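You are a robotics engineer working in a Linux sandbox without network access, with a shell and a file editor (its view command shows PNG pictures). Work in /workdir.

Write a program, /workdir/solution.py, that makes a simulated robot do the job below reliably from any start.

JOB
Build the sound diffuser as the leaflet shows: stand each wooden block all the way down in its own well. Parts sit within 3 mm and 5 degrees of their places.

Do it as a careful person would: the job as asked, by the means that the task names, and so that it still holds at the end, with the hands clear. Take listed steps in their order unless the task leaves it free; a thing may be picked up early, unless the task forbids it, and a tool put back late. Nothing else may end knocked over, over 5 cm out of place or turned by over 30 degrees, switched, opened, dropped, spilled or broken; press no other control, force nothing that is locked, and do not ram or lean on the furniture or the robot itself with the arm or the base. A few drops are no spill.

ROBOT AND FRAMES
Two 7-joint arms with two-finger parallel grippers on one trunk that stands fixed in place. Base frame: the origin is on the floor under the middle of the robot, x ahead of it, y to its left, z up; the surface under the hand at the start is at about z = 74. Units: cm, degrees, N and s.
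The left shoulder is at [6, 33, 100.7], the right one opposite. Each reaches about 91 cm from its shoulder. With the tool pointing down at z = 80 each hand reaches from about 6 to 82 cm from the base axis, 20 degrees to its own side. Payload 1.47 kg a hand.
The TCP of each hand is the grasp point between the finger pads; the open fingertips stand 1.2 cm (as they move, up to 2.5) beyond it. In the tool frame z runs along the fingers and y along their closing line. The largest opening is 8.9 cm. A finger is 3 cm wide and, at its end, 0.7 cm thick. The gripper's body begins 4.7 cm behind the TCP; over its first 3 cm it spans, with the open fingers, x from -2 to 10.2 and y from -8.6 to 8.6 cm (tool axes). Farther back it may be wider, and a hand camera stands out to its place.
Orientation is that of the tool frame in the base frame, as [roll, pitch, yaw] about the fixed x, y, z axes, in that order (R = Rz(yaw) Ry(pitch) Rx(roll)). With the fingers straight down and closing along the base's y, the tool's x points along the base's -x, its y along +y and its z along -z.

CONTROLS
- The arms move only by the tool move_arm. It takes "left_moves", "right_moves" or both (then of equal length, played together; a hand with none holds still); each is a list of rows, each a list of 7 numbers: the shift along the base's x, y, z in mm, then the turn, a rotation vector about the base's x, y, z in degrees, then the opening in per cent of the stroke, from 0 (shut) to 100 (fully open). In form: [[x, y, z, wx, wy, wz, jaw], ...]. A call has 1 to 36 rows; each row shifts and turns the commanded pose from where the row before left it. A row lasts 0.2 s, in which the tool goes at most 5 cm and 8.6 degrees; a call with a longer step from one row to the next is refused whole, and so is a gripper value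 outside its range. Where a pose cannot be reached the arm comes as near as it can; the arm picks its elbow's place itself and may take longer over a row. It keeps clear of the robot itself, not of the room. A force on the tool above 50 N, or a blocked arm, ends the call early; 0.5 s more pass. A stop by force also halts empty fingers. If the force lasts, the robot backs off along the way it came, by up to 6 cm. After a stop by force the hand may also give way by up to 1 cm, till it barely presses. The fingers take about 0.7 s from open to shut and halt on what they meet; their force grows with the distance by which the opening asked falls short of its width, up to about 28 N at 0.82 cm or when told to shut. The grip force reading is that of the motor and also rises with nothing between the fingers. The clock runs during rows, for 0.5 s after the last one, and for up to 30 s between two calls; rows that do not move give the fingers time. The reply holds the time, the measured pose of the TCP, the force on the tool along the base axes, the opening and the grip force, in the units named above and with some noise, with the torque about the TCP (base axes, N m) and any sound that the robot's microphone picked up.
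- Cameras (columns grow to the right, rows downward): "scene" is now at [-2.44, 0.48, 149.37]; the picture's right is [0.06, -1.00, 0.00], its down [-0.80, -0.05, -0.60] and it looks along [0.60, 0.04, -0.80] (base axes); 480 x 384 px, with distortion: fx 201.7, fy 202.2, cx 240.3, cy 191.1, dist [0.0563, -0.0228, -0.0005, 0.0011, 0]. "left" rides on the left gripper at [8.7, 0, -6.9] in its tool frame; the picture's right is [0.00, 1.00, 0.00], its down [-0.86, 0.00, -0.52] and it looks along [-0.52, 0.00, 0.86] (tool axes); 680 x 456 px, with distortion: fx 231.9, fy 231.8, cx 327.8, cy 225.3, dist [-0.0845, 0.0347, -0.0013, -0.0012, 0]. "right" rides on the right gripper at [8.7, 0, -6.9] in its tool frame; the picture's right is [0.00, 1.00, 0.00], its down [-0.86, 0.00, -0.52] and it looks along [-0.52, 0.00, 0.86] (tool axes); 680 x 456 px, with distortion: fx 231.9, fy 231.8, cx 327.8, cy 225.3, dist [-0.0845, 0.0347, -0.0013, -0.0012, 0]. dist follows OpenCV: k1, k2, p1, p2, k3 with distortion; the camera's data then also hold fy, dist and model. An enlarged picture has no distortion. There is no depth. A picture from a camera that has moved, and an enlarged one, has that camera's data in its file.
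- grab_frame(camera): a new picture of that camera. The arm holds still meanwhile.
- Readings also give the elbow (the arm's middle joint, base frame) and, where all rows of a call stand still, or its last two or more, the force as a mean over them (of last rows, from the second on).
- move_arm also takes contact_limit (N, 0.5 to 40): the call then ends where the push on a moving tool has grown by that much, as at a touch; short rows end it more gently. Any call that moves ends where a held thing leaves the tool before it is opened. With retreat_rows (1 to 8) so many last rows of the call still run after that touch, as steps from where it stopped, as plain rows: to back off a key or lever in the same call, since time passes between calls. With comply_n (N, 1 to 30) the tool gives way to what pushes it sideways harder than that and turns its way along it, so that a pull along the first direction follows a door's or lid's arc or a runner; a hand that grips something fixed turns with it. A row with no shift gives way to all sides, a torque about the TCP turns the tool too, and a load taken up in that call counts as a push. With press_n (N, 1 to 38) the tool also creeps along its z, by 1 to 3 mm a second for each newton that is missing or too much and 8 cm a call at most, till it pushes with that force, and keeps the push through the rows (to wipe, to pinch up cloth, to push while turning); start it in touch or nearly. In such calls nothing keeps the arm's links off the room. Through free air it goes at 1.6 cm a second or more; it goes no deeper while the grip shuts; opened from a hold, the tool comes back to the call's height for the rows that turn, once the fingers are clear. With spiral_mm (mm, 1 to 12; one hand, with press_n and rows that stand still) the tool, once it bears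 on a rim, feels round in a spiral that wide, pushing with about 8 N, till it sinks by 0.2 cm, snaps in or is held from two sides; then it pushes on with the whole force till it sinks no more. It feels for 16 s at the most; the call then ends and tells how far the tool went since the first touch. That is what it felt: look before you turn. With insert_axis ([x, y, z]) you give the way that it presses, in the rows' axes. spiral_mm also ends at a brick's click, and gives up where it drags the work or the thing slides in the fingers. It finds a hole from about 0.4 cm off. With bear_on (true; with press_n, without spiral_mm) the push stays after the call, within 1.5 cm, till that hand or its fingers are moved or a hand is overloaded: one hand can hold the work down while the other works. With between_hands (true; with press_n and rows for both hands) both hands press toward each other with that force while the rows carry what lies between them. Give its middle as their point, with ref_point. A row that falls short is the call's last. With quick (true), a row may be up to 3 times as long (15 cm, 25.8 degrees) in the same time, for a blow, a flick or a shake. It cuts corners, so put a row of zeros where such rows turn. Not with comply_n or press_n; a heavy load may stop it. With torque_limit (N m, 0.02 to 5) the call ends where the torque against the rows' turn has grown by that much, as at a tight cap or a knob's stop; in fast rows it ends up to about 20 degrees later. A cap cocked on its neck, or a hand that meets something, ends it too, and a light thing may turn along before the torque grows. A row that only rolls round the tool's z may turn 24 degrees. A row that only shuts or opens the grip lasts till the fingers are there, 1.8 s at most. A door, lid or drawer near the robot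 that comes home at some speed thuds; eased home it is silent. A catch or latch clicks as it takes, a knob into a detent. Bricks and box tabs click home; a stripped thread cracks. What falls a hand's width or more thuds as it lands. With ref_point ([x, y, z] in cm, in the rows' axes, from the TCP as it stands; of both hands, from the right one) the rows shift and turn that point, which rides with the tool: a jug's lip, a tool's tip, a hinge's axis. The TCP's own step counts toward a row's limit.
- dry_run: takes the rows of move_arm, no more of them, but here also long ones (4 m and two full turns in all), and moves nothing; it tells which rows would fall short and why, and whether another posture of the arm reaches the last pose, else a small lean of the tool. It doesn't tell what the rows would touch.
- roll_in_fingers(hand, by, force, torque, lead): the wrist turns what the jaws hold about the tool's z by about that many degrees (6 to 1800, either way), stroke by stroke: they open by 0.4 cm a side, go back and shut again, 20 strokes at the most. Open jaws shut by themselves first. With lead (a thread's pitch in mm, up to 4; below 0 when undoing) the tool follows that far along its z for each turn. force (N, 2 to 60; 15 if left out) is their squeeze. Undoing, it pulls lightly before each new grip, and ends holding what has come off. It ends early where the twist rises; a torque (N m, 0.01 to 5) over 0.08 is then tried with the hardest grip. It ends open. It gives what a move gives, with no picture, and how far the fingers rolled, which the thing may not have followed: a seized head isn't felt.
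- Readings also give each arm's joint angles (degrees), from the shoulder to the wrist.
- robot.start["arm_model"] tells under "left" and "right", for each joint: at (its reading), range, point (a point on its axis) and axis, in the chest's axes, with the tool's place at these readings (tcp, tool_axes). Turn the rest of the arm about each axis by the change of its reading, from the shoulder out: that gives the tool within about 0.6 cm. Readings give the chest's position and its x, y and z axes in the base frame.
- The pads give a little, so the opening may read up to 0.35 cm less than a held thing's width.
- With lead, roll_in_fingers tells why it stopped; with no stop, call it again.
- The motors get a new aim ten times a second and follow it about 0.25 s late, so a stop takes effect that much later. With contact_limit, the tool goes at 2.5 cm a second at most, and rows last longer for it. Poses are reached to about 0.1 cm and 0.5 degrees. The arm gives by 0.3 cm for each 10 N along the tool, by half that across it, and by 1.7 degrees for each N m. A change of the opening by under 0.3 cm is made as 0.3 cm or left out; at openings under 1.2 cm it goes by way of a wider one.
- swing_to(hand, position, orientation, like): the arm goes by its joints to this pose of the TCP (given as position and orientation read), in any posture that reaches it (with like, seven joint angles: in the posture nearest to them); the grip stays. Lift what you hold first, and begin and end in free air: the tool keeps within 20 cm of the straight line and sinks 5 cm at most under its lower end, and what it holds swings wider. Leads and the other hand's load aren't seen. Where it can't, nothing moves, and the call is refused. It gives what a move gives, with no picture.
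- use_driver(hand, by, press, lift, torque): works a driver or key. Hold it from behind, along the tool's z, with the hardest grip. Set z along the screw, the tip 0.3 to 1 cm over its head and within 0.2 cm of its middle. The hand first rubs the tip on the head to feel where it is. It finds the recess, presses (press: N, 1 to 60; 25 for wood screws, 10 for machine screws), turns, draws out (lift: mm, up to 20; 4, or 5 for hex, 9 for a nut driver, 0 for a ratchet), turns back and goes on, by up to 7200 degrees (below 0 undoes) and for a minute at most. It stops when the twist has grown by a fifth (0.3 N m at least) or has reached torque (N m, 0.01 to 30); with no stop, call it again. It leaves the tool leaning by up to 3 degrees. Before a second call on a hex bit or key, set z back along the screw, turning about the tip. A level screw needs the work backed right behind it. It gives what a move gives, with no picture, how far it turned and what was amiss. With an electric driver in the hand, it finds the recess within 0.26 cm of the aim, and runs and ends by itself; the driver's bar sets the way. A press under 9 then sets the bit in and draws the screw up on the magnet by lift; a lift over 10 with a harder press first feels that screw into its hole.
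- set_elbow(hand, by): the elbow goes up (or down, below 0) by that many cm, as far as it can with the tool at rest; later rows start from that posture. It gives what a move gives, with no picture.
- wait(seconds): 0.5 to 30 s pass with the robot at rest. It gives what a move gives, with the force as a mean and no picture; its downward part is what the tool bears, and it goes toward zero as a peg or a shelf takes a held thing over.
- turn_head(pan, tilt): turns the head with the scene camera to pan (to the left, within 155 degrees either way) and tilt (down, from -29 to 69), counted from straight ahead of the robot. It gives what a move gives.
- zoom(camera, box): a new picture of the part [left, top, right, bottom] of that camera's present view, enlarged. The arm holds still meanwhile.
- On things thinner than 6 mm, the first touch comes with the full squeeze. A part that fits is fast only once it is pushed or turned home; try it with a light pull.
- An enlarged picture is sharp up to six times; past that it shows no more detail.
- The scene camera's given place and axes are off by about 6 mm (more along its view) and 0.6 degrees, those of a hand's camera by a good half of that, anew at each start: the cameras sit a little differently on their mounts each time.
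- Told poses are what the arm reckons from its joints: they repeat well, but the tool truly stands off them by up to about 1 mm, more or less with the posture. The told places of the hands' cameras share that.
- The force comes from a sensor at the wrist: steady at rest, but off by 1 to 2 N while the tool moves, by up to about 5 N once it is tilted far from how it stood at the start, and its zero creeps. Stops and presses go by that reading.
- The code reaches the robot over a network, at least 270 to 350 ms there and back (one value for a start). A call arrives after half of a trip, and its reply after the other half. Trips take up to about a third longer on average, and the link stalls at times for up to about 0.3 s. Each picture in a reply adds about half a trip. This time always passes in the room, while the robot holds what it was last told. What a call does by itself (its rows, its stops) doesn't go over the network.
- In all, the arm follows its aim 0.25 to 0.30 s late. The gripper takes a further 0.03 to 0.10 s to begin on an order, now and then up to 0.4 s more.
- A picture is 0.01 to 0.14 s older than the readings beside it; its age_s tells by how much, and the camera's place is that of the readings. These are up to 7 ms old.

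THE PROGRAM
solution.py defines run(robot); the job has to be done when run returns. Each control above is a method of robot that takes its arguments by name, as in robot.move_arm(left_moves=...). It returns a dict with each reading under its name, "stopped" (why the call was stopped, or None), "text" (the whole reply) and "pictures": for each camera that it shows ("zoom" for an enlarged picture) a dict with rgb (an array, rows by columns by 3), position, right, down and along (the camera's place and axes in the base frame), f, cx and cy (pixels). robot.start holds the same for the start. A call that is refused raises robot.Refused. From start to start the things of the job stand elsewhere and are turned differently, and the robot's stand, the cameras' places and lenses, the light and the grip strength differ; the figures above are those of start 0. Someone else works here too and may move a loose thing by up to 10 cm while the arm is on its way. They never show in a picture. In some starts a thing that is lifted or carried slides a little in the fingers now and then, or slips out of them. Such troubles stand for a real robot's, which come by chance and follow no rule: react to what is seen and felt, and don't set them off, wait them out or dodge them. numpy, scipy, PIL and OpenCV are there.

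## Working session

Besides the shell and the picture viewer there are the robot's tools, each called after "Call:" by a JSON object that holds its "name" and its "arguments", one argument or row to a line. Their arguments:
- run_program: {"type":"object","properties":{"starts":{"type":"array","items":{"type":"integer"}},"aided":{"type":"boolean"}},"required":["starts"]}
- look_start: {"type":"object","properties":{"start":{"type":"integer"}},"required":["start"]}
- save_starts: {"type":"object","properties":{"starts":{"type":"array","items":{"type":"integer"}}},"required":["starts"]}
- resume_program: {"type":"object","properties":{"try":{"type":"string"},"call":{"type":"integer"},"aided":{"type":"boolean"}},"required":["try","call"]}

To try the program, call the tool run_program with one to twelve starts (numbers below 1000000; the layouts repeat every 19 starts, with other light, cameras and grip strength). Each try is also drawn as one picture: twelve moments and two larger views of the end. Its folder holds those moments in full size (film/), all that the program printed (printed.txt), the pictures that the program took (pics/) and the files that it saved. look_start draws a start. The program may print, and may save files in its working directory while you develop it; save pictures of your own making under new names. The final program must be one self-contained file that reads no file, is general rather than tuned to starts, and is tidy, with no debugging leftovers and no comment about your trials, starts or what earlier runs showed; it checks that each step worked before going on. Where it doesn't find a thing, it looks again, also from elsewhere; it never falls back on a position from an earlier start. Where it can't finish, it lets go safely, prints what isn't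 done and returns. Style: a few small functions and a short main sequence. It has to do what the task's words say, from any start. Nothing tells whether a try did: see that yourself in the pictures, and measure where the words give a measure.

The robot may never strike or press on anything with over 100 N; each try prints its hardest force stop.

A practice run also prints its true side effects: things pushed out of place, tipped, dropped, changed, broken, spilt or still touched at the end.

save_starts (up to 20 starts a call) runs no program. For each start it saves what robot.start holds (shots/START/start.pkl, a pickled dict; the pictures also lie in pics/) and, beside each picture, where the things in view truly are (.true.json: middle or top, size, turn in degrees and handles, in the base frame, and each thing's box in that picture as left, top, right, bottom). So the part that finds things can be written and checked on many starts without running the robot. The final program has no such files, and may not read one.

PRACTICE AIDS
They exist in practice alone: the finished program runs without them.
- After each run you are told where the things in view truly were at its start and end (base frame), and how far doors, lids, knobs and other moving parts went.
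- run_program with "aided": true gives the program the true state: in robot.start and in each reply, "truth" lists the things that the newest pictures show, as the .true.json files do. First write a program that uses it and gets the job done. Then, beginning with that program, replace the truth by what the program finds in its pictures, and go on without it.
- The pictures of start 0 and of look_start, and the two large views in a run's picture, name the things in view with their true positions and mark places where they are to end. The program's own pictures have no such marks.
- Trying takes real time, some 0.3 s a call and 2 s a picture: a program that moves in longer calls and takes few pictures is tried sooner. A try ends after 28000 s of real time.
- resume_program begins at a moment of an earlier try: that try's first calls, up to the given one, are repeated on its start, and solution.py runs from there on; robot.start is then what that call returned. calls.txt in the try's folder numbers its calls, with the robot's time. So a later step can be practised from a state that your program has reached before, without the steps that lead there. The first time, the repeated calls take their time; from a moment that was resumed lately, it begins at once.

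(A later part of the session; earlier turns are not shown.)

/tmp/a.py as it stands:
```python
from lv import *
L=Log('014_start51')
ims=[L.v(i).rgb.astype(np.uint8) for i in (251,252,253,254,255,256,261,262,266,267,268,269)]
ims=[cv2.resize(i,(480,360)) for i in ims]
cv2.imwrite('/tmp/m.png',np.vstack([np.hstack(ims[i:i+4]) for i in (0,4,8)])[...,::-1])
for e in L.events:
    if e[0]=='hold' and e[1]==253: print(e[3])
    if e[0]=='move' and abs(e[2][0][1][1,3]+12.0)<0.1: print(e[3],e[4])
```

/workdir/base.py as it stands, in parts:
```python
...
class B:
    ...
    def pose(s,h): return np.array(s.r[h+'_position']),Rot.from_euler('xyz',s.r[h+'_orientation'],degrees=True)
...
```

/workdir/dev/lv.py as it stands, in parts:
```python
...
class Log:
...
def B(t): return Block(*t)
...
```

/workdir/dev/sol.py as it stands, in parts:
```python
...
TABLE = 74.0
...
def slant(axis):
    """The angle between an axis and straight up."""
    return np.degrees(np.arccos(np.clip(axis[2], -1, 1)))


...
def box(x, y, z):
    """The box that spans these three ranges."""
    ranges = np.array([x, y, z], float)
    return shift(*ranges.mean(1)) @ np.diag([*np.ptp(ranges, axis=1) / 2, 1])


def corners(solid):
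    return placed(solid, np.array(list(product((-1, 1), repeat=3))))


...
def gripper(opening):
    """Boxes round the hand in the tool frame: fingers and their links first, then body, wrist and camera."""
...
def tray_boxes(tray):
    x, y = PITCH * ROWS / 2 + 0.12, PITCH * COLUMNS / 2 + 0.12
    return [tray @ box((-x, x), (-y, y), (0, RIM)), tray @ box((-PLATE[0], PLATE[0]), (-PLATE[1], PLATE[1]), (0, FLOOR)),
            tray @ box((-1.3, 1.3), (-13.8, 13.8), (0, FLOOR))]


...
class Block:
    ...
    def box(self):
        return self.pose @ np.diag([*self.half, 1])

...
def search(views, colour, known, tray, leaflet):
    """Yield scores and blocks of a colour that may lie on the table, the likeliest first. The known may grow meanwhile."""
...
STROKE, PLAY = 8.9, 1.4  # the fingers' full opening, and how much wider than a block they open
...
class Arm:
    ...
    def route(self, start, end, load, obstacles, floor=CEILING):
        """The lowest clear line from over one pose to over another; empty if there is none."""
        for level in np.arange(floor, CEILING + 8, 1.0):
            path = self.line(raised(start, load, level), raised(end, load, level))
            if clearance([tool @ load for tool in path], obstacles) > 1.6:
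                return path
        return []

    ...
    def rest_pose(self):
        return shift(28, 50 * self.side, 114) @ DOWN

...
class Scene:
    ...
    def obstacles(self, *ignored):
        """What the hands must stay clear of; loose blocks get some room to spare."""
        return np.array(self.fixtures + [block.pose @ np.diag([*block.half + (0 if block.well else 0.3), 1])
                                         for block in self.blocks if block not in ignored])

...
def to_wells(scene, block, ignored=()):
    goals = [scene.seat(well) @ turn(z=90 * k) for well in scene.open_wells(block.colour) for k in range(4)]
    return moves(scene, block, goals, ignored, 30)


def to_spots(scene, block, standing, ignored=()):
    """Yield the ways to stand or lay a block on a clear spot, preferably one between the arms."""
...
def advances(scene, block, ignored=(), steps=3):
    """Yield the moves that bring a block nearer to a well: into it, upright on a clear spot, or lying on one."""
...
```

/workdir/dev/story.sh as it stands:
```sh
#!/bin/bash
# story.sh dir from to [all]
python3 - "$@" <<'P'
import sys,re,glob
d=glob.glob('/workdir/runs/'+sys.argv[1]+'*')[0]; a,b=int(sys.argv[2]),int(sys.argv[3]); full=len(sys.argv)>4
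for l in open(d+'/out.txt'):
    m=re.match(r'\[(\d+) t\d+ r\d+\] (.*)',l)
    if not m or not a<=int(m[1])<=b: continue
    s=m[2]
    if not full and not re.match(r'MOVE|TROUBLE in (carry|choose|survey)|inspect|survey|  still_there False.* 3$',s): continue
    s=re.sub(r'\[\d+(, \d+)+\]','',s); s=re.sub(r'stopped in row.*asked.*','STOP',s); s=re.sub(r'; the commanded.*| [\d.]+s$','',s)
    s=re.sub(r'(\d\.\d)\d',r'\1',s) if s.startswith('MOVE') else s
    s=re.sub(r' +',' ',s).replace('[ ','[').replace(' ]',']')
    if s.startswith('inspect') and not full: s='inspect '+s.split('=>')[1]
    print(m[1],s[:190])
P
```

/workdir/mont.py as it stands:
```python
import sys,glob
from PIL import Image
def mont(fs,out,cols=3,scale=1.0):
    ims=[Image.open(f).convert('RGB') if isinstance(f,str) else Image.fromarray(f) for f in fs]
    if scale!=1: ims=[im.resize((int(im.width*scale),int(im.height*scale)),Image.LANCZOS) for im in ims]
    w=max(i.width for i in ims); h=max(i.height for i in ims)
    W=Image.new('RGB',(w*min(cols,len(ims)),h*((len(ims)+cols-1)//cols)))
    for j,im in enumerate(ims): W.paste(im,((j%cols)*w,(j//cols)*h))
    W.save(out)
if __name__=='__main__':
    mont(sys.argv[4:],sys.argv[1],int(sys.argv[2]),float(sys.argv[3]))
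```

View /tmp/m.png

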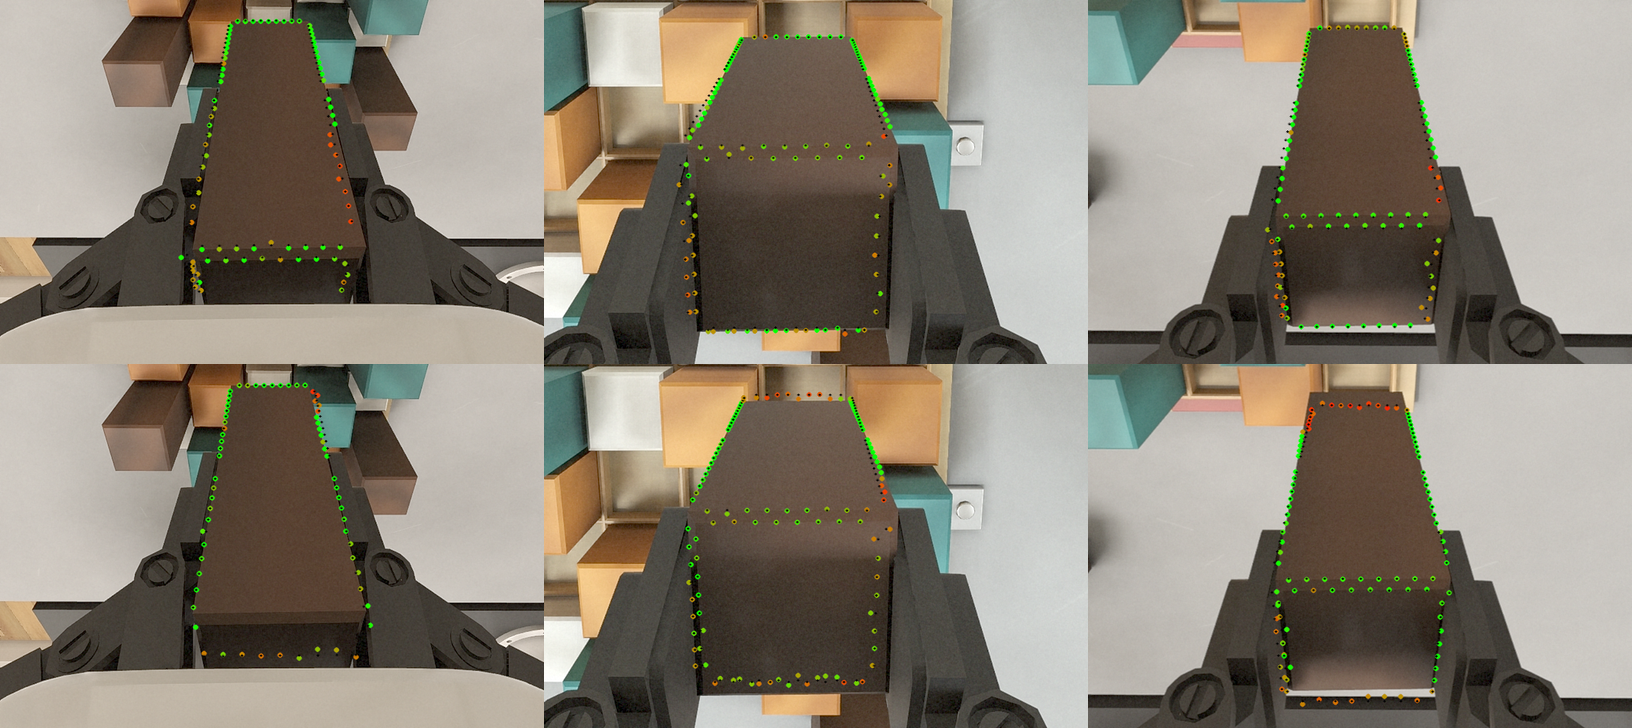

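```bash
cd /workdir/dev; echo $PYTHONPATH; cat > /workdir/dev/py <<'E'
#!/bin/bash
OMP_NUM_THREADS=1 PYTHONPATH=/workdir/dev:$PYTHONPATH exec python3 "$@"
E
chmod +x py; rm /tmp/m.png; ./py /tmp/a.py
```

```text
[[ 0.    1.    0.    0.  ]
 [ 1.   -0.    0.    0.  ]
 [ 0.    0.   -1.    1.67]
 [ 0.    0.    0.    1.  ]] [[ 1.    0.    0.   64.14]
 [-0.    1.    0.    2.  ]
 [ 0.    0.    1.   80.45]
 [ 0.    0.    0.    1.  ]]
[[ 0.    1.    0.    0.  ]
 [ 1.   -0.    0.    0.  ]
 [ 0.    0.   -1.    1.67]
 [ 0.    0.    0.    1.  ]]
```

View /tmp/m.png

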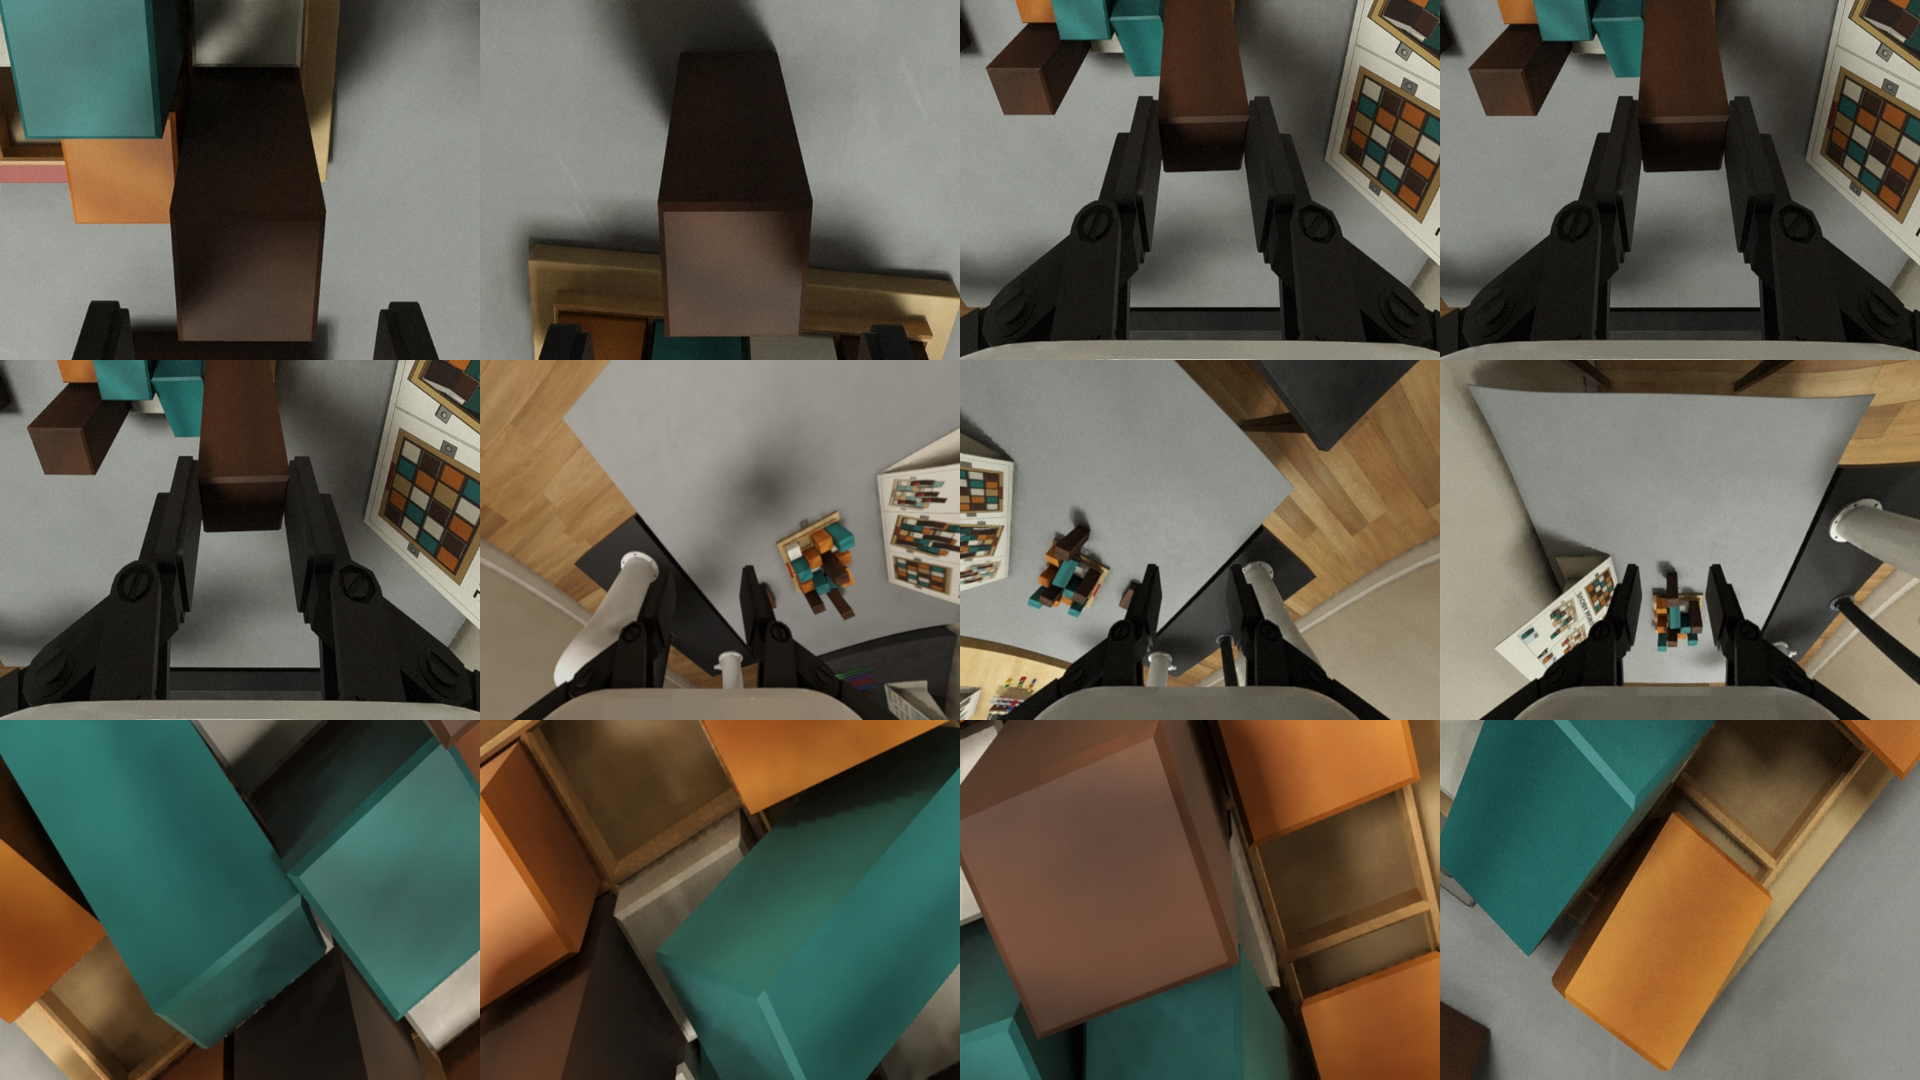

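```bash
cd /workdir; grep -n "79.1\|dry:" runs/014_start44/out.txt | cut -c1-250 | head -14; echo; grep -c "dry:" runs/01[24]_*/out.txt | tr '\n' ' '; echo; grep -B4 "TROUBLE in carry_out.*fell short" runs/014_start4[456]/out.txt | cut -c1-220 | head -42
```

```text
302:[862 t1972 r1455]   hold True 0.79 15 [-0.02 -0.06 -0.2 ] v 230 togo [-0.02 -0.12 -9.05 -0.28  0.    0.1 ] err [ -3.41 -29.3    9.05]
411:[1272 t2913 r2167]   mv left [39.4, -0.05, 81.26] [-179.8, 53.8, 0.3] F [2.3, 0.5, -0.3] w 3.59 q [15 52 24 79 11 97 35] stopped in row 11 (left hand): the force on the tool changed by as much as was asked; the 
416:[1284 t2937 r2188]   hold True 0.79 15 [ 0.16 -0.06  0.22] v 364 togo [-0.16 -0.07 -7.81  0.1   0.52  0.09] err [-14.56   0.76   9.01]
468:[1395 t3157 r2401]   hold True 0.79 15 [ 0.06 -0.06  0.06] v 385 togo [ -0.05  -0.11 -11.01  -0.03  -0.03   0.3 ] err [-13.88  -6.91   9.86]
528:[1593 t3605 r2804]   hold True 0.79 15 [0.04 0.01 0.01] v 441 togo [-0.06 -0.03 -8.99 -0.13  0.01  0.1 ] err [ -3.37 -24.39   8.99]
545:[1649 t3730 r2912]   mv left [44.5, 3.45, 79.18] [-180.0, 0.2, -44.8] F [0.1, -0.4, -1.2] w 3.59 q [ 20  20  18 124 -10  37   0] 
551:[1664 t3764 r2942]   hold True 0.79 15 [ 0.04 -0.05  0.44] v 461 togo [-0.12 -0.02 -4.07 -0.12  0.64  0.17] err [ -8.27 -29.36   4.07]
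564:[1694 t3832 r3004]   mv left [68.69, 2.97, 79.19] [179.9, -9.2, 0.1] F [-0.1, -0.4, -0.9] w 5.0 q [ 18  51  12  74 -18  49  37] 

runs/012_start18/out.txt:0 runs/012_start30/out.txt:0 runs/012_start31/out.txt:0 runs/012_start32/out.txt:0 runs/012_start33/out.txt:0 runs/012_start34/out.txt:0 runs/012_start35/out.txt:0 runs/012_start36/out.txt:0 runs/012_start38/out.txt:0 runs/012_start39/out.txt:0 runs/012_start40/out.txt:0 runs/012_start41/out.txt:0 runs/014_start42/out.txt:0 runs/014_start43/out.txt:0 runs/014_start44/out.txt:0 runs/014_start45/out.txt:0 runs/014_start46/out.txt:0 runs/014_start47/out.txt:0 runs/014_start48/out.txt:0 runs/014_start49/out.txt:0 runs/014_start50/out.txt:0 runs/014_start51/out.txt:0 runs/014_start52/out.txt:0 runs/014_start53/out.txt:0 
runs/014_start44/out.txt-[733 t1692 r1252]   hold True 0.74 15 [-0.04  2.66  3.68] v 200 togo [-0.39 -0.04 -7.15 -0.1   3.48 -0.02] err [0.46 0.02 7.2 ]
runs/014_start44/out.txt-[735 t1699 r1257]   mv left [68.73, 2.98, 83.84] [179.7, -5.4, 0.0] F [0.0, 0.3, -1.0] w 3.59 q [24 49  4 66 -6 59 29] 
runs/014_start44/out.txt-[736 t1702 r1260]   mv left [68.74, 2.95, 82.34] [179.7, -5.3, 0.0] F [-0.4, 0.3, 0.0] w 3.59 q [24 51  4 67 -6 58 29] stopped in row 13 (left hand): the force on the tool changed by as much as w
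runs/014_start44/out.txt-[737 t1705 r1263]   mv left [68.74, 2.93, 82.33] [179.8, -5.5, 0.0] F [-0.9, 0.2, 9.6] w 3.59 q [24 51  4 67 -6 58 29] 
runs/014_start44/out.txt:[739 t1709 r1265] TROUBLE in carry_out the left hand fell short of its aim
--
runs/014_start44/out.txt-[1169 t2676 r1958]   hold True 0.8 15 [ 0.11 -0.03  0.08] v 329 togo [-0.06 -0.06 -9.82 -0.2   0.28  0.16] err [0.13 0.04 9.87]
runs/014_start44/out.txt-[1171 t2683 r1965]   mv left [68.53, 2.94, 82.78] [179.9, -8.9, 0.2] F [-0.5, 0.2, -1.1] w 3.59 q [25 47  2 74 -7 52 31] 
runs/014_start44/out.txt-[1172 t2686 r1968]   mv left [68.67, 2.95, 81.18] [179.9, -8.9, 0.2] F [-0.5, 0.2, -0.3] w 3.59 q [25 48  2 74 -7 50 31] stopped in row 12 (left hand): the force on the tool changed by as much as
runs/014_start44/out.txt-[1173 t2689 r1971]   mv left [68.67, 2.94, 81.17] [179.9, -9.0, 0.1] F [1.6, -1.1, 7.5] w 3.59 q [25 48  2 74 -7 50 31] 
runs/014_start44/out.txt:[1175 t2694 r1974] TROUBLE in carry_out the left hand fell short of its aim
--
runs/014_start44/out.txt-[1410 t3193 r2436]   hold True 0.7 15 [ 0.18 -0.02 -0.11] v 388 togo [-0.28 -0.15 -9.85 -0.2  -0.01 -0.14] err [0.35 0.13 9.9 ]
runs/014_start44/out.txt-[1412 t3200 r2443]   mv left [68.58, 2.95, 82.19] [-179.9, -9.1, 0.1] F [-0.1, -0.1, -1.6] w 3.59 q [ 24  48   4  74 -10  51  32] 
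runs/014_start44/out.txt-[1413 t3204 r2447]   mv left [68.61, 2.92, 80.58] [-179.9, -9.0, 0.0] F [-0.5, 0.0, -0.4] w 3.59 q [ 24  49   4  74 -10  50  32] stopped in row 13 (left hand): the force on the tool changed by as
runs/014_start44/out.txt-[1414 t3207 r2450]   mv left [68.67, 2.93, 80.56] [-180.0, -9.0, 0.1] F [-0.1, 0.4, 9.2] w 3.59 q [ 24  49   4  74 -10  50  32] 
runs/014_start44/out.txt:[1416 t3211 r2453] TROUBLE in carry_out the left hand fell short of its aim
--
runs/014_start44/out.txt-[1547 t3497 r2707]   hold True 0.67 15 [ 0.07 -0.03  0.07] v 426 togo [-0.12 -0.03 -9.81  0.1  -0.23 -0.2 ] err [0.19 0.02 9.86]
runs/014_start44/out.txt-[1549 t3504 r2713]   mv left [68.68, 2.94, 82.16] [180.0, -9.1, 0.1] F [-0.1, -0.4, -1.5] w 3.59 q [  2  55  39  72 -42  59  47] 
runs/014_start44/out.txt-[1550 t3507 r2717]   mv left [68.77, 2.95, 80.59] [-179.9, -8.9, 0.1] F [-0.5, -0.2, -1.2] w 3.59 q [  2  57  40  71 -44  58  48] stopped in row 12 (left hand): the force on the tool changed by a
runs/014_start44/out.txt-[1551 t3510 r2720]   mv left [68.77, 2.93, 80.56] [-179.9, -9.2, 0.0] F [-0.1, 0.0, 8.2] w 3.59 q [  2  57  40  71 -44  58  48] 
runs/014_start44/out.txt:[1553 t3515 r2724] TROUBLE in carry_out the left hand fell short of its aim
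--
runs/014_start44/out.txt-[1713 t3870 r3041]   hold True 0.68 15 [-0.01 -0.08 -0.36] v 470 togo [-0.02 -0.1  -9.86 -0.   -0.36  0.19] err [0.1  0.08 9.91]
runs/014_start44/out.txt-[1715 t3876 r3048]   mv left [68.71, 2.88, 80.8] [179.6, -9.4, 0.4] F [0.0, -0.3, -1.0] w 3.59 q [ 17  50  14  74 -19  50  37] 
runs/014_start44/out.txt-[1716 t3880 r3051]   mv left [68.76, 3.01, 79.24] [179.9, -9.6, 0.0] F [-0.3, -0.2, 0.0] w 3.59 q [ 17  51  14  74 -20  48  37] stopped in row 12 (left hand): the force on the tool changed by as 
runs/014_start44/out.txt-[1717 t3883 r3055]   mv left [68.77, 3.01, 79.23] [179.9, -9.6, 0.0] F [0.6, -0.7, 9.3] w 3.59 q [ 17  51  14  74 -19  48  37] 
runs/014_start44/out.txt:[1719 t3887 r3058] TROUBLE in carry_out the left hand fell short of its aim
--
runs/014_start45/out.txt-[535 t1249 r918]   mv left [72.0, 15.0, 81.87] [179.9, 0.0, -53.8] F [0.0, 0.8, 0.5] w 5.0 q [  6  54  16  62 -14  66 -32] 
runs/014_start45/out.txt-[536 t1251 r919]   pre 0.87 [-0.04  0.12 -0.22] v 149 err [-0.06 -0.07  0.  ]
runs/014_start45/out.txt-[539 t1257 r923]   mv left [72.0, 14.98, 96.81] [-180.0, 0.4, -53.8] F [-0.1, 0.7, 0.3] w 0.0 q [ 10  54  15  36 -13  91 -35] FORCED drop in row 5 of 6
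runs/014_start45/out.txt-[539 t1257 r923] TROUBLE in set_down FORCED drop in row 5 of 6
runs/014_start45/out.txt:[541 t1261 r925] TROUBLE in carry_out the left hand fell short of its aim
--
runs/014_start46/out.txt-[129 t328 r288]   mv right [70.52, -9.23, 77.75] [179.9, -0.1, 41.4] F [0.2, -0.1, -0.3] w 5.0 q [ 10  58  18  62 -18  62 -13] 
runs/014_start46/out.txt-[130 t330 r290]   pre 0.78 [ 0.08 -0.14  0.22] v 44 err [-0.08  0.19  0.  ]
runs/014_start46/out.txt-[133 t336 r293]   mv right [70.49, -9.23, 94.56] [179.9, -0.3, 41.4] F [0.1, -0.1, -0.6] w 0.0 q [ 12  52  19  44 -15  85 -16] FORCED drop in row 5 of 8
runs/014_start46/out.txt-[133 t336 r293] TROUBLE in set_down FORCED drop in row 5 of 8
runs/014_start46/out.txt:[135 t339 r295] TROUBLE in carry_out the right hand fell short of its aim
```

```bash
cd /workdir; cat > /tmp/s.py <<'E'
import re,glob,numpy as np
tot=0
for f in sorted(glob.glob('/workdir/runs/01[24]_*/out.txt')):
    last=None;n=0;out=[]
    for l in open(f):
        if 'MOVE' in l:
            last=l;n+=1
            m=re.findall(r'\[([-\d. ]+)\]',l.split('MOVE')[1]); p,g=[np.array(x.split(),float) for x in m[:2]]; gr=np.array(m[-1].split(),float)
            if n>30: break
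        if 'mv' in l and 'left the tool' in l:
            q=np.array(re.search(r'mv \w+ \[(.*?)\]',l)[1].split(','),float)
            out.append(f"{last.split('MOVE')[1].split()[2][0]} drop d{np.hypot(*(q-p)[:2]):.0f} togo{np.hypot(*(q-g)[:2]):.0f}")
        if ' hold ' in l:
            d=np.array(re.search(r'hold \w+ [\d.]+ \d+ \[(.*?)\]',l)[1].split(),float) if re.search(r'hold \w+ [\d.]+ \d+ \[(.*?)\]',l) else np.zeros(3)
            if 'hold False' in l: out.append('HF')
            elif np.hypot(*d[:2])>.45 or abs(d[2])>4: out.append(f"s{np.hypot(*d[:2]):.1f}/{d[2]:.0f}")
    print(f.split('/')[-2],n,'; '.join(out))
E
dev/py /tmp/s.py
```

```text
012_start18 21 w drop d6 togo15; b drop d0 togo28; b drop d3 togo10
012_start30 26 s0.6/-8; s0.6/-0; s1.8/-41
012_start31 31 w drop d23 togo0; s2.1/4; t drop d0 togo26; t drop d0 togo26
012_start32 18 
012_start33 19 s0.8/3; s0.7/-2
012_start34 0 
012_start35 18 
012_start36 20 o drop d0 togo27
012_start38 18 
012_start39 20 w drop d0 togo29; b drop d0 togo19
012_start40 20 s0.6/2; s0.7/-0
012_start41 31 s0.5/-1; HF; HF; HF; o drop d20 togo16; HF; HF; HF; HF; s0.3/-18; s0.3/17; HF; s0.5/-16; s0.5/16; s0.6/-15; s0.6/15; s0.6/-20; s0.7/-15; s0.8/15; s1.1/-14; s1.1/14; s0.1/-14; HF; HF; HF; s0.7/-13; s0.7/13; s1.5/-14; s1.5/14; s0.5/-15; o drop d12 togo17; HF; HF; HF; s0.4/-13; s0.5/13; s1.0/-14; s1.0/14; s0.9/-14; s0.4/-29; s0.7/28; s0.4/-14; s0.4/14; s0.4/-13; HF; HF; HF; s0.5/-13; s0.5/13; s0.2/5; s0.2/-5; t drop d0 togo14
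014_start42 25 
014_start43 24 
014_start44 31 o drop d0 togo26; s0.5/0; s2.7/4
014_start45 26 
014_start46 29 
014_start47 23 
014_start48 3 w drop d38 togo0
014_start49 31 s0.7/-3; w drop d31 togo0; s0.3/-4; o drop d2 togo9; t drop d10 togo16; t drop d0 togo22; t drop d1 togo18
014_start50 26 
014_start51 31 s1.6/-3; s0.6/-1; s0.9/-0; b drop d0 togo38; b drop d14 togo51
014_start52 26 t drop d0 togo21; b drop d0 togo22
014_start53 30 
```

```bash
cd /workdir; sed -n '735,741p' runs/014_start44/calls.txt; for s in 012_start31 014_start48 014_start49; do grep -B3 -m1 "mv.*left the tool" runs/$s/out.txt | cut -c1-210; done; cp solution.py /tmp/keep_solution.py; cat > solution.py <<'E'
def run(robot):
    def show(r): print(r['t'], r['left_position'], r['left_orientation'], r['left_contact_force'], r['left_gripper_width'], r['left_joint angles'], r['stopped']); print(r['text'][:330])
    show(robot.start)
    show(robot.move_arm(left_moves=[[0,0,0,0,0,0,56.2]]*3))
    show(robot.move_arm(left_moves=[[0,0,19,0,0,0,56.2]]*4+[[0,0,0,0,0,0,56.2]]*2))
    show(robot.wait(seconds=1))
E
```

```text
735 1698.7 s move_arm
736 1702.0 s move_arm
737 1705.2 s move_arm
738 1707.3 s move_arm
739 1709.3 s move_arm
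740 1710.8 s move_arm
741 1714.8 s move_arm
[120 t315 r349]   mv left [54.82, 36.76, 77.78] [-180.0, 0.5, -40.6] F [-0.4, 0.1, 0.0] w 5.0 q [-19  22  15 124 -10  36 -38] 
[121 t317 r350]   pre 0.64 [-0.04 -0.03 -0.71] v 46 err [-0.11  0.17  0.  ]
[124 t321 r355]   hold True 0.71 14 [ 0.17 -0.06  0.46] v 47 togo [-0.23 -0.11 -3.86  0.1   0.76 -0.06] err [0.09 0.26 0.06]
[126 t326 r357]   mv left [63.88, 15.16, 80.59] [179.8, 0.5, 0.2] F [-0.6, 0.4, 0.1] w 0.0 q [  6  38  14  92 -10  52  24] stopped in row 5 (left hand): the held thing left the tool; the commanded pose is now t
[73 t201 r233]   mv right [48.26, -38.94, 77.74] [180.0, 0.1, 12.1] F [-0.6, -0.4, 0.4] w 5.0 q [-121  -30  115  135   45   41  -52] 
[74 t202 r234]   pre 0.77 [-0.05  0.02 -2.47] v 29 err [0.01 0.01 0.  ]
[77 t208 r240]   hold True 0.78 15 [-0.05 -0.08  0.43] v 30 togo [  0.06  -0.02 -11.75  -0.2    0.23  -0.38] err [ 0.04 -0.02 -0.05]
[79 t215 r246]   mv right [60.08, -3.03, 81.56] [-179.9, 0.2, -0.3] F [-0.3, -0.4, 0.7] w 0.0 q [-110  -57  120   85   51   68    2] stopped in row 10 (right hand): the held thing left the tool; the commanded p
[177 t425 r357]   mv right [46.64, -36.57, 77.83] [179.9, -0.1, 17.0] F [0.4, 0.1, -0.1] w 5.0 q [-13   9   8 142  -3  29 -20] 
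[178 t426 r359]   pre 0.79 [-0.01  0.03 -0.55] v 60 err [-0.04  0.07  0.  ]
[181 t432 r365]   hold True 0.81 15 [ 0.03  0.03 -0.07] v 61 togo [ -0.08  -0.14 -11.77  -0.     0.13  -0.25] err [-6.14 17.22 12.97]
[183 t436 r368]   mv right [59.91, -8.06, 87.59] [-180.0, 0.4, -0.3] F [-0.1, 0.0, 0.0] w 0.0 q [  8  30  21  93 -12  59  32] stopped in row 4 (right hand): the held thing left the tool; the commanded pose is n
```

Call:
{"name": "resume_program", "arguments": {
  "try": "014_start44",
  "call": 737
}}

```text
start 44: the program ran to its end; ended at 1711 s after 3 calls; force stops 0; side effects: none; picture: runs/015_start44/film.png
truly, at the start (base frame, cm): white diffuser block middle [60.5, -25.0, 75.5], turned -125.0 degrees; white diffuser block middle [59.1, 52.9, 75.5], turned -154.0 degrees; white diffuser block middle [59.0, 28.8, 75.5], turned -179.0 degrees; white diffuser block middle [74.7, 17.5, 75.5], turned 169.0 degrees; white diffuser block middle [51.4, -2.5, 75.5], turned -15.0 degrees; orange diffuser block middle [58.8, -12.6, 76.7], turned -113.0 degrees; orange diffuser block middle [50.7, -21.3, 76.7], turned -49.0 degrees; orange diffuser block middle [46.4, 14.3, 76.7], turned -8.0 degrees; orange diffuser block middle [85.2, 38.0, 76.7], turned -44.0 degrees; orange diffuser block middle [55.2, 43.4, 76.7], turned -52.0 degrees; teal diffuser block middle [46.5, 29.4, 78.0], turned 25.0 degrees; teal diffuser block middle [76.1, -3.6, 78.0], turned -65.0 degrees; teal diffuser block middle [75.8, 6.3, 78.0], turned 178.0 degrees; teal diffuser block middle [69.4, 33.0, 78.0], turned 4.0 degrees; brown diffuser block middle [45.7, -12.4, 79.2], turned 31.0 degrees; brown diffuser block middle [49.0, 38.0, 79.2],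 turned -103.0 degrees
truly, at the end (base frame, cm): 
1705.2 [68.75, 2.93, 82.32] [179.8, -5.5, 0.0] [-0.9, 0.2, 9.6] 3.59 [24.0, 50.6, 3.6, 67.2, -6.0, 57.5, 29.2] None
t: 1705.2
left_position: [68.75, 2.93, 82.32]
left_orientation: [179.8, -5.5, 0.0]
left_contact_force: [-0.9, 0.2, 9.6]
left_mean force: [-1.96, 0.98, 8.49]
left_wrist_torque: [-0.04, -0.11, 0.03]
left_gripper_width: 3.59
left_grasp_force: 27.8
left_joint angles: [24.0, 50.6, 3.6, 67.2, -6.0, 57.5, 29.2]
left_elbow: [29.58, 22.0
1707.3 [68.74, 2.93, 82.32] [179.9, -5.5, 0.0] [-0.3, 0.3, -0.6] 5.0 [24.0, 50.5, 3.6, 67.3, -6.0, 57.4, 29.3] None
t: 1707.3
left_position: [68.74, 2.93, 82.32]
left_orientation: [179.9, -5.5, 0.0]
left_contact_force: [-0.3, 0.3, -0.6]
left_mean force: [-0.09, 0.24, -0.46]
left_wrist_torque: [-0.05, -0.06, 0.01]
left_gripper_width: 5.0
left_grasp_force: 0.0
left_joint angles: [24.0, 50.5, 3.6, 67.3, -6.0, 57.4, 29.3]
left_elbow: [29.58, 22.0
1709.3 [68.54, 3.08, 89.0] [-179.8, -4.7, 0.0] [-0.2, 0.3, -0.7] 5.0 [24.0, 47.2, 3.9, 61.6, -5.5, 67.2, 28.5] None
t: 1709.3
left_position: [68.54, 3.08, 89.0]
left_orientation: [-179.8, -4.7, 0.0]
left_contact_force: [-0.2, 0.3, -0.7]
left_mean force: [-0.31, 0.44, -0.48]
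left_wrist_torque: [-0.06, -0.04, 0.01]
left_gripper_width: 5.0
left_grasp_force: 0.0
left_joint angles: [24.0, 47.2, 3.9, 61.6, -5.5, 67.2, 28.5]
left_elbow: [28.69, 22.5
1711.2 [68.54, 3.09, 88.98] [-179.8, -4.7, 0.0] [-0.1, 0.3, -0.8] 5.0 [24.0, 47.3, 3.9, 61.6, -5.5, 67.2, 28.5] None
t: 1711.2
left_position: [68.54, 3.09, 88.98]
left_orientation: [-179.8, -4.7, 0.0]
left_contact_force: [-0.1, 0.3, -0.8]
left_mean force: [-0.22, 0.31, -0.71]
left_wrist_torque: [-0.06, -0.03, 0.01]
left_gripper_width: 5.0
left_grasp_force: 0.1
left_joint angles: [24.0, 47.3, 3.9, 61.6, -5.5, 67.2, 28.5]
left_elbow: [28.81, 22.
```

```bash
cd /workdir; cat > solution.py <<'E'
def run(robot):
    def show(r, full=False):
        print(r['t'], r['left_position'], r['left_orientation'], r['left_contact_force'], r['left_gripper_width'], r['left_joint angles'], r['stopped'])
        print('   ', [l for l in r['text'].split('\n') if not l.startswith(('left_','right_','t:','chest','head'))])
    show(robot.start)
    show(robot.move_arm(left_moves=[[0,0,0,0,0,0,56.2]]*3))
    show(robot.move_arm(left_moves=[[0,0,10,0,0,0,56.2]]+[[0,0,0,0,0,0,56.2]]*2))
    show(robot.move_arm(left_moves=[[0,0,10,0,0,0,56.2]]+[[0,0,0,0,0,0,56.2]]*2))
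    show(robot.move_arm(left_moves=[[0,0,20,0,0,0,56.2]]*3+[[0,0,0,0,0,0,56.2]]*2))
    show(robot.move_arm(left_moves=[[0,0,20,0,0,0,56.2]]*3+[[0,0,0,0,0,0,56.2]]*2))
E
```

```text
(no output)
```

Call:
{"name": "resume_program", "arguments": {
  "try": "014_start44",
  "call": 737
}}

```text
start 44: the program ran to its end; ended at 1714 s after 5 calls; force stops 0; side effects: none; picture: runs/016_start44/film.png
truly, at the start (base frame, cm): white diffuser block middle [60.5, -25.0, 75.5], turned -125.0 degrees; white diffuser block middle [59.1, 52.9, 75.5], turned -154.0 degrees; white diffuser block middle [59.0, 28.8, 75.5], turned -179.0 degrees; white diffuser block middle [74.7, 17.5, 75.5], turned 169.0 degrees; white diffuser block middle [51.4, -2.5, 75.5], turned -15.0 degrees; orange diffuser block middle [58.8, -12.6, 76.7], turned -113.0 degrees; orange diffuser block middle [50.7, -21.3, 76.7], turned -49.0 degrees; orange diffuser block middle [46.4, 14.3, 76.7], turned -8.0 degrees; orange diffuser block middle [85.2, 38.0, 76.7], turned -44.0 degrees; orange diffuser block middle [55.2, 43.4, 76.7], turned -52.0 degrees; teal diffuser block middle [46.5, 29.4, 78.0], turned 25.0 degrees; teal diffuser block middle [76.1, -3.6, 78.0], turned -65.0 degrees; teal diffuser block middle [75.8, 6.3, 78.0], turned 178.0 degrees; teal diffuser block middle [69.4, 33.0, 78.0], turned 4.0 degrees; brown diffuser block middle [45.7, -12.4, 79.2], turned 31.0 degrees; brown diffuser block middle [49.0, 38.0, 79.2], turned -103.0 degrees
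truly, at the end (base frame, cm): 
1705.2 [68.75, 2.93, 82.32] [179.8, -5.5, 0.0] [-0.9, 0.2, 9.6] 3.59 [24.0, 50.6, 3.6, 67.2, -6.0, 57.5, 29.2] None
    ["left joints allow a turn about the tool's z of: [220.0, -160.0]"]
1707.3 [68.74, 2.93, 82.32] [179.9, -5.5, 0.0] [-0.3, 0.3, -0.6] 5.0 [24.0, 50.5, 3.6, 67.3, -6.0, 57.4, 29.3] None
    ["left joints allow a turn about the tool's z of: [220.0, -160.0]"]
1708.7 [68.52, 3.07, 82.34] [179.8, -5.0, 0.0] [0.0, 0.1, -0.8] 5.0 [23.8, 50.2, 3.8, 67.6, -5.8, 57.8, 29.1] None
    ["left joints allow a turn about the tool's z of: [220.0, -160.0]"]
1710.2 [68.55, 3.04, 83.42] [179.8, -5.0, 0.0] [0.0, 0.3, -0.8] 5.0 [23.8, 49.6, 3.8, 67.0, -5.7, 59.0, 29.0] None
    ["left joints allow a turn about the tool's z of: [220.0, -160.0]"]
1712.0 [68.55, 3.05, 89.34] [179.9, -4.8, 0.0] [-0.2, 0.4, -0.6] 5.0 [23.9, 46.9, 3.9, 61.7, -5.4, 67.2, 28.4] None
    ["left joints allow a turn about the tool's z of: [220.0, -160.0]"]
1713.8 [68.51, 3.05, 95.36] [179.9, -4.8, 0.0] [0.0, 0.4, -0.9] 5.0 [24.3, 46.4, 4.0, 52.8, -5.1, 76.6, 27.9] None
    ["left joints allow a turn about the tool's z of: [210.0, -160.0]"]
```

```bash
cd /workdir; cp /tmp/keep_solution.py solution.py; dev/story.sh 014_start44 700 1130 | cut -c1-150 | head -34; sed -n 1,12p dev/t_insp.py
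```

```text
724 inspect  0.69 orange [43.15 0.15 76.75] slant 0 yaw -44 err [10.15 -9.85 0.95] [0.69] 
724 survey done 0.48 18 seated 12
725 MOVE 28 left orange [43.1 0.1 76.7] slant 0 yaw -44 -> [69.0 3. 77.9] slant 0 tilts 9 9 grip [-0.2 0. 1.6]
739 TROUBLE in carry_out the left hand fell short of its aim
770 inspect  0.72 orange [69.09 2.94 77.99] slant 0 yaw 0 err [0.09 -0.06 0.09] [0.72 0.72] 
770 survey done 0.48 18 seated 13
771 MOVE 29 left teal [65.0 3.0 79.2] slant 0 yaw -0 well (1, 4) -> [43.0 0. 78.] slant 0 tilts 0 0 grip [0. 0. 3.8]
786 MOVE 30 left teal [43.0 0. 78.] slant 0 yaw -45 -> [61.0 7.0 79.2] slant 0 tilts 0 0 grip [0. 0. 3.8]
805 MOVE 31 right brown [38.0 15. 79.2] slant 0 yaw -45 -> [38.0 15. 79.2] slant 0 tilts 0 0 grip [0. 0. 1.6]
822 MOVE 32 left orange [69.0 3. 77.9] slant 0 yaw -0 well (0, 4) -> [43.0 0. 76.7] slant 0 tilts 9 9 grip [-0.2 0. 1.6]
837 MOVE 33 left orange [43.0 0. 76.7] slant 0 yaw -45 -> [69.0 3. 77.9] slant 0 tilts 9 9 grip [-0.2 0. 2.6]
853 MOVE 34 left teal [61.0 7.0 79.2] slant 0 yaw -0 well (2, 3) -> [43.0 0. 78.] slant 0 tilts 0 0 grip [0. 0. 4.4]
869 MOVE 35 left teal [43.0 0. 78.] slant 0 yaw -45 -> [61.0 7.0 79.2] slant 0 tilts 0 0 grip [0. 0. 3.8]
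878 TROUBLE in carry_out stopped in row 7 (left hand): the held thing left the tool
914  still_there False white [65.09 7.01 76.7] slant 0 yaw -0 well (1, 3) 0.28 0.0 [0. -0.03 0.38] err [0.09 0.11 0.] v 246 3
920 inspect  0.71 teal [62.95 7.11 80.02] slant 95 yaw 90 err [-12.85 0.81 2.02] [0.71 0.38] 
920 survey done 0.48 17 seated 11
942 survey done 0.4 17 seated 11
966 survey done 0.32 17 seated 11
969 MOVE 36 left teal [62.9 7.1 80.0] slant 85 yaw 90 -> [43.0 0. 75.8] slant 90 tilts 5 0 grip [0. 1.6 -2.2]
983 TROUBLE in choose_move no way was found to go on with the white blocks
1013 inspect  0.83 white [65.07 6.99 76.79] slant 0 yaw 1 err [0.07 0.09 0.09] [0.43 0.37 0.83 0.83 0.43 0.4] 
1013 survey done 0.48 18 seated 12
1016 MOVE 37 right teal [43.0 0. 75.8] slant 90 yaw 45 -> [43.0 0. 75.8] slant 90 tilts 0 0 grip [0. 1.6 0.]
1033 MOVE 38 left teal [43.0 0. 75.8] slant 90 yaw -45 -> [38.0 0. 78.] slant 0 tilts 36 54 grip [0. 1.3 3.1]
1048 MOVE 39 left teal [38.0 0. 78.] slant 0 yaw -90 -> [61.0 7.0 79.2] slant 0 tilts 0 0 grip [0. 0. 3.8]
1058 TROUBLE in carry_out FORCED drop in row 4 of 6
1086 inspect  0.72 teal [38.14 -0.04 78.] slant 0 yaw -90 err [-8.36 -29.44 0.] [0.72] 
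1086 survey done 0.48 18 seated 12
1089 MOVE 40 left teal [38.1 -0.0 78.] slant 0 yaw -90 -> [61.0 7.0 79.2] slant 0 tilts 0 0 grip [0. 0. 2.2]
1105 MOVE 41 left brown [38.0 15. 79.2] slant 0 yaw -45 -> [38.0 15. 79.2] slant 0 tilts 0 0 grip [0. 0. 5.1]
1121 MOVE 42 left orange [69.0 3. 77.9] slant 0 yaw -0 well (0, 4) -> [43.0 0. 76.7] slant 0 tilts 9 9 grip [-0.3 0. 1.2]
1130 TROUBLE in carry_out stopped in row 8 (left hand): the held thing left the tool
import sys,os,time; sys.path.insert(0,'/workdir/dev')
from lv import *
from multiprocessing import Pool
from types import SimpleNamespace as NS
def scene_of(L,blocks):
    s=object.__new__(Scene); s.tray,s.leaflet,s.plan,s.blocks,s.setbacks=L.tray,L.leaflet,L.plan,[B(t) for t in blocks],1
    s.fixtures=[box((0, 120), (-80, 80), (TABLE - 5, TABLE)),*tray_boxes(L.tray),L.leaflet]; return s
def err(b,v):
    T=[t for t in v.truth if b.colour in t['name']]
    return min(norm(b.pose[:3,3]-t['centre']) for t in T) if T else -1
def one(d):
    L=Log(d+'/log.pkl'); out=[]; st=int(d.split('start')[1])
```

```bash
cd /workdir; cat >> dev/lv.py <<'E'
class FakeRobot:
    Refused=RuntimeError
    def dry_run(s,**k): return dict(text='ok')
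def fake_arm(name,side):
    a=object.__new__(Arm); a.robot,a.name,a.side=FakeRobot(),name,side; a.shoulder=np.array([6,33*side,100.7]); a.jaw,a.parked=STROKE,True; a.pose=a.rest_pose(); return a
def scene_of(L,blocks,setbacks=1):
    s=object.__new__(Scene); s.tray,s.leaflet,s.plan,s.blocks,s.setbacks=L.tray,L.leaflet,L.plan,[B(t) for t in blocks],setbacks
    s.fixtures=[box((0, 120), (-80, 80), (TABLE - 5, TABLE)),*tray_boxes(L.tray),L.leaflet]; s.arms=[fake_arm('left',1),fake_arm('right',-1)]; s.aside=[]; return s
def desc(b):
    p=b.pose; ax=p[:3,2]
    return f"{b.colour} {p[:3,3].round(1)} slant {slant(ax):.0f} az {np.degrees(np.arctan2(*(ax[1::-1] if abs(ax[2])<.99 else p[1::-1,0]))):.0f}"+(f" well {b.well}" if b.well else '')
def plot(scene,name='/tmp/m.png',extra=()):
    im=np.full((900,1300,3),230,np.uint8); col=dict(white=(255,255,255),orange=(40,130,240),teal=(130,130,20),brown=(30,50,90))
    def d(bx,c,t=-1):
        p=corners(bx); h=cv2.convexHull(np.int32(np.c_[650-p[:,1]*10,(110-p[:,0])*10]))
        if t<0: cv2.fillConvexPoly(im,h,c)
        cv2.polylines(im,[h],True,(0,0,0) if t<0 else c,1)
    for f in scene.fixtures[1:]: d(f,(180,200,210))
    for b in sorted(scene.blocks,key=lambda b:b.pose[2,3]): d(b.box,col[b.colour])
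    for e in extra: d(e,(0,0,255),1)
    cv2.imwrite(name,im)
E
cat > /tmp/a.py <<'E'
from lv import *
import time
L=Log('014_start44')
ev=[e for e in L.events if e[0]=='move']
e=ev[28]; s=scene_of(L,e[5])
for b in s.blocks:
    if not b.well: print(desc(b))
plot(s)
b=[b for b in s.blocks if b.colour=='teal' and not b.well and b.pose[0,3]>75][0]
for ign in ((),s.blocks):
  for name,g in (('wells',to_wells(s,b,ign)),('stand',to_spots(s,b,True,ign)),('lay',to_spots(s,b,False,ign)),('adv',advances(s,b,ign))):
    t=time.time(); m=list(islice(g,12)); print(name,len(m),[ (x.arm.name,round(slant(-(b.pose@x.grip)[:3,2])),bool(x.arm.route(x.arm.pose,b.pose@x.grip,gripper(x.width+PLAY),s.obstacles())),bool(x.arm.route(b.pose@x.grip,x.goal@x.grip,x.load,s.obstacles(b),TABLE+3))) for x in m[:12:3]],round(time.time()-t,1))
E
dev/py /tmp/a.py
```

```text
brown [ 61.  -32.2  79.2] slant 0 az 76
brown [ 45.8 -12.4  79.2] slant 0 az 31
brown [70.1 44.2 75.8] slant 90 az -146
teal [79.1 -9.6 75.8] slant 90 az -66
brown [38.1 15.  79.2] slant 0 az -45
wells 0 [] 0.0
stand 0 [] 0.0
lay 0 [] 0.0
adv 0 [] 0.1
wells 0 [] 0.0
stand 0 [] 0.0
lay 12 [('left', 45, True, True), ('left', 45, True, True), ('left', 45, True, True), ('left', 45, True, True)] 0.0
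adv 12 [('left', 45, True, True), ('left', 45, True, True), ('left', 45, True, True), ('left', 45, True, True)] 0.3
```

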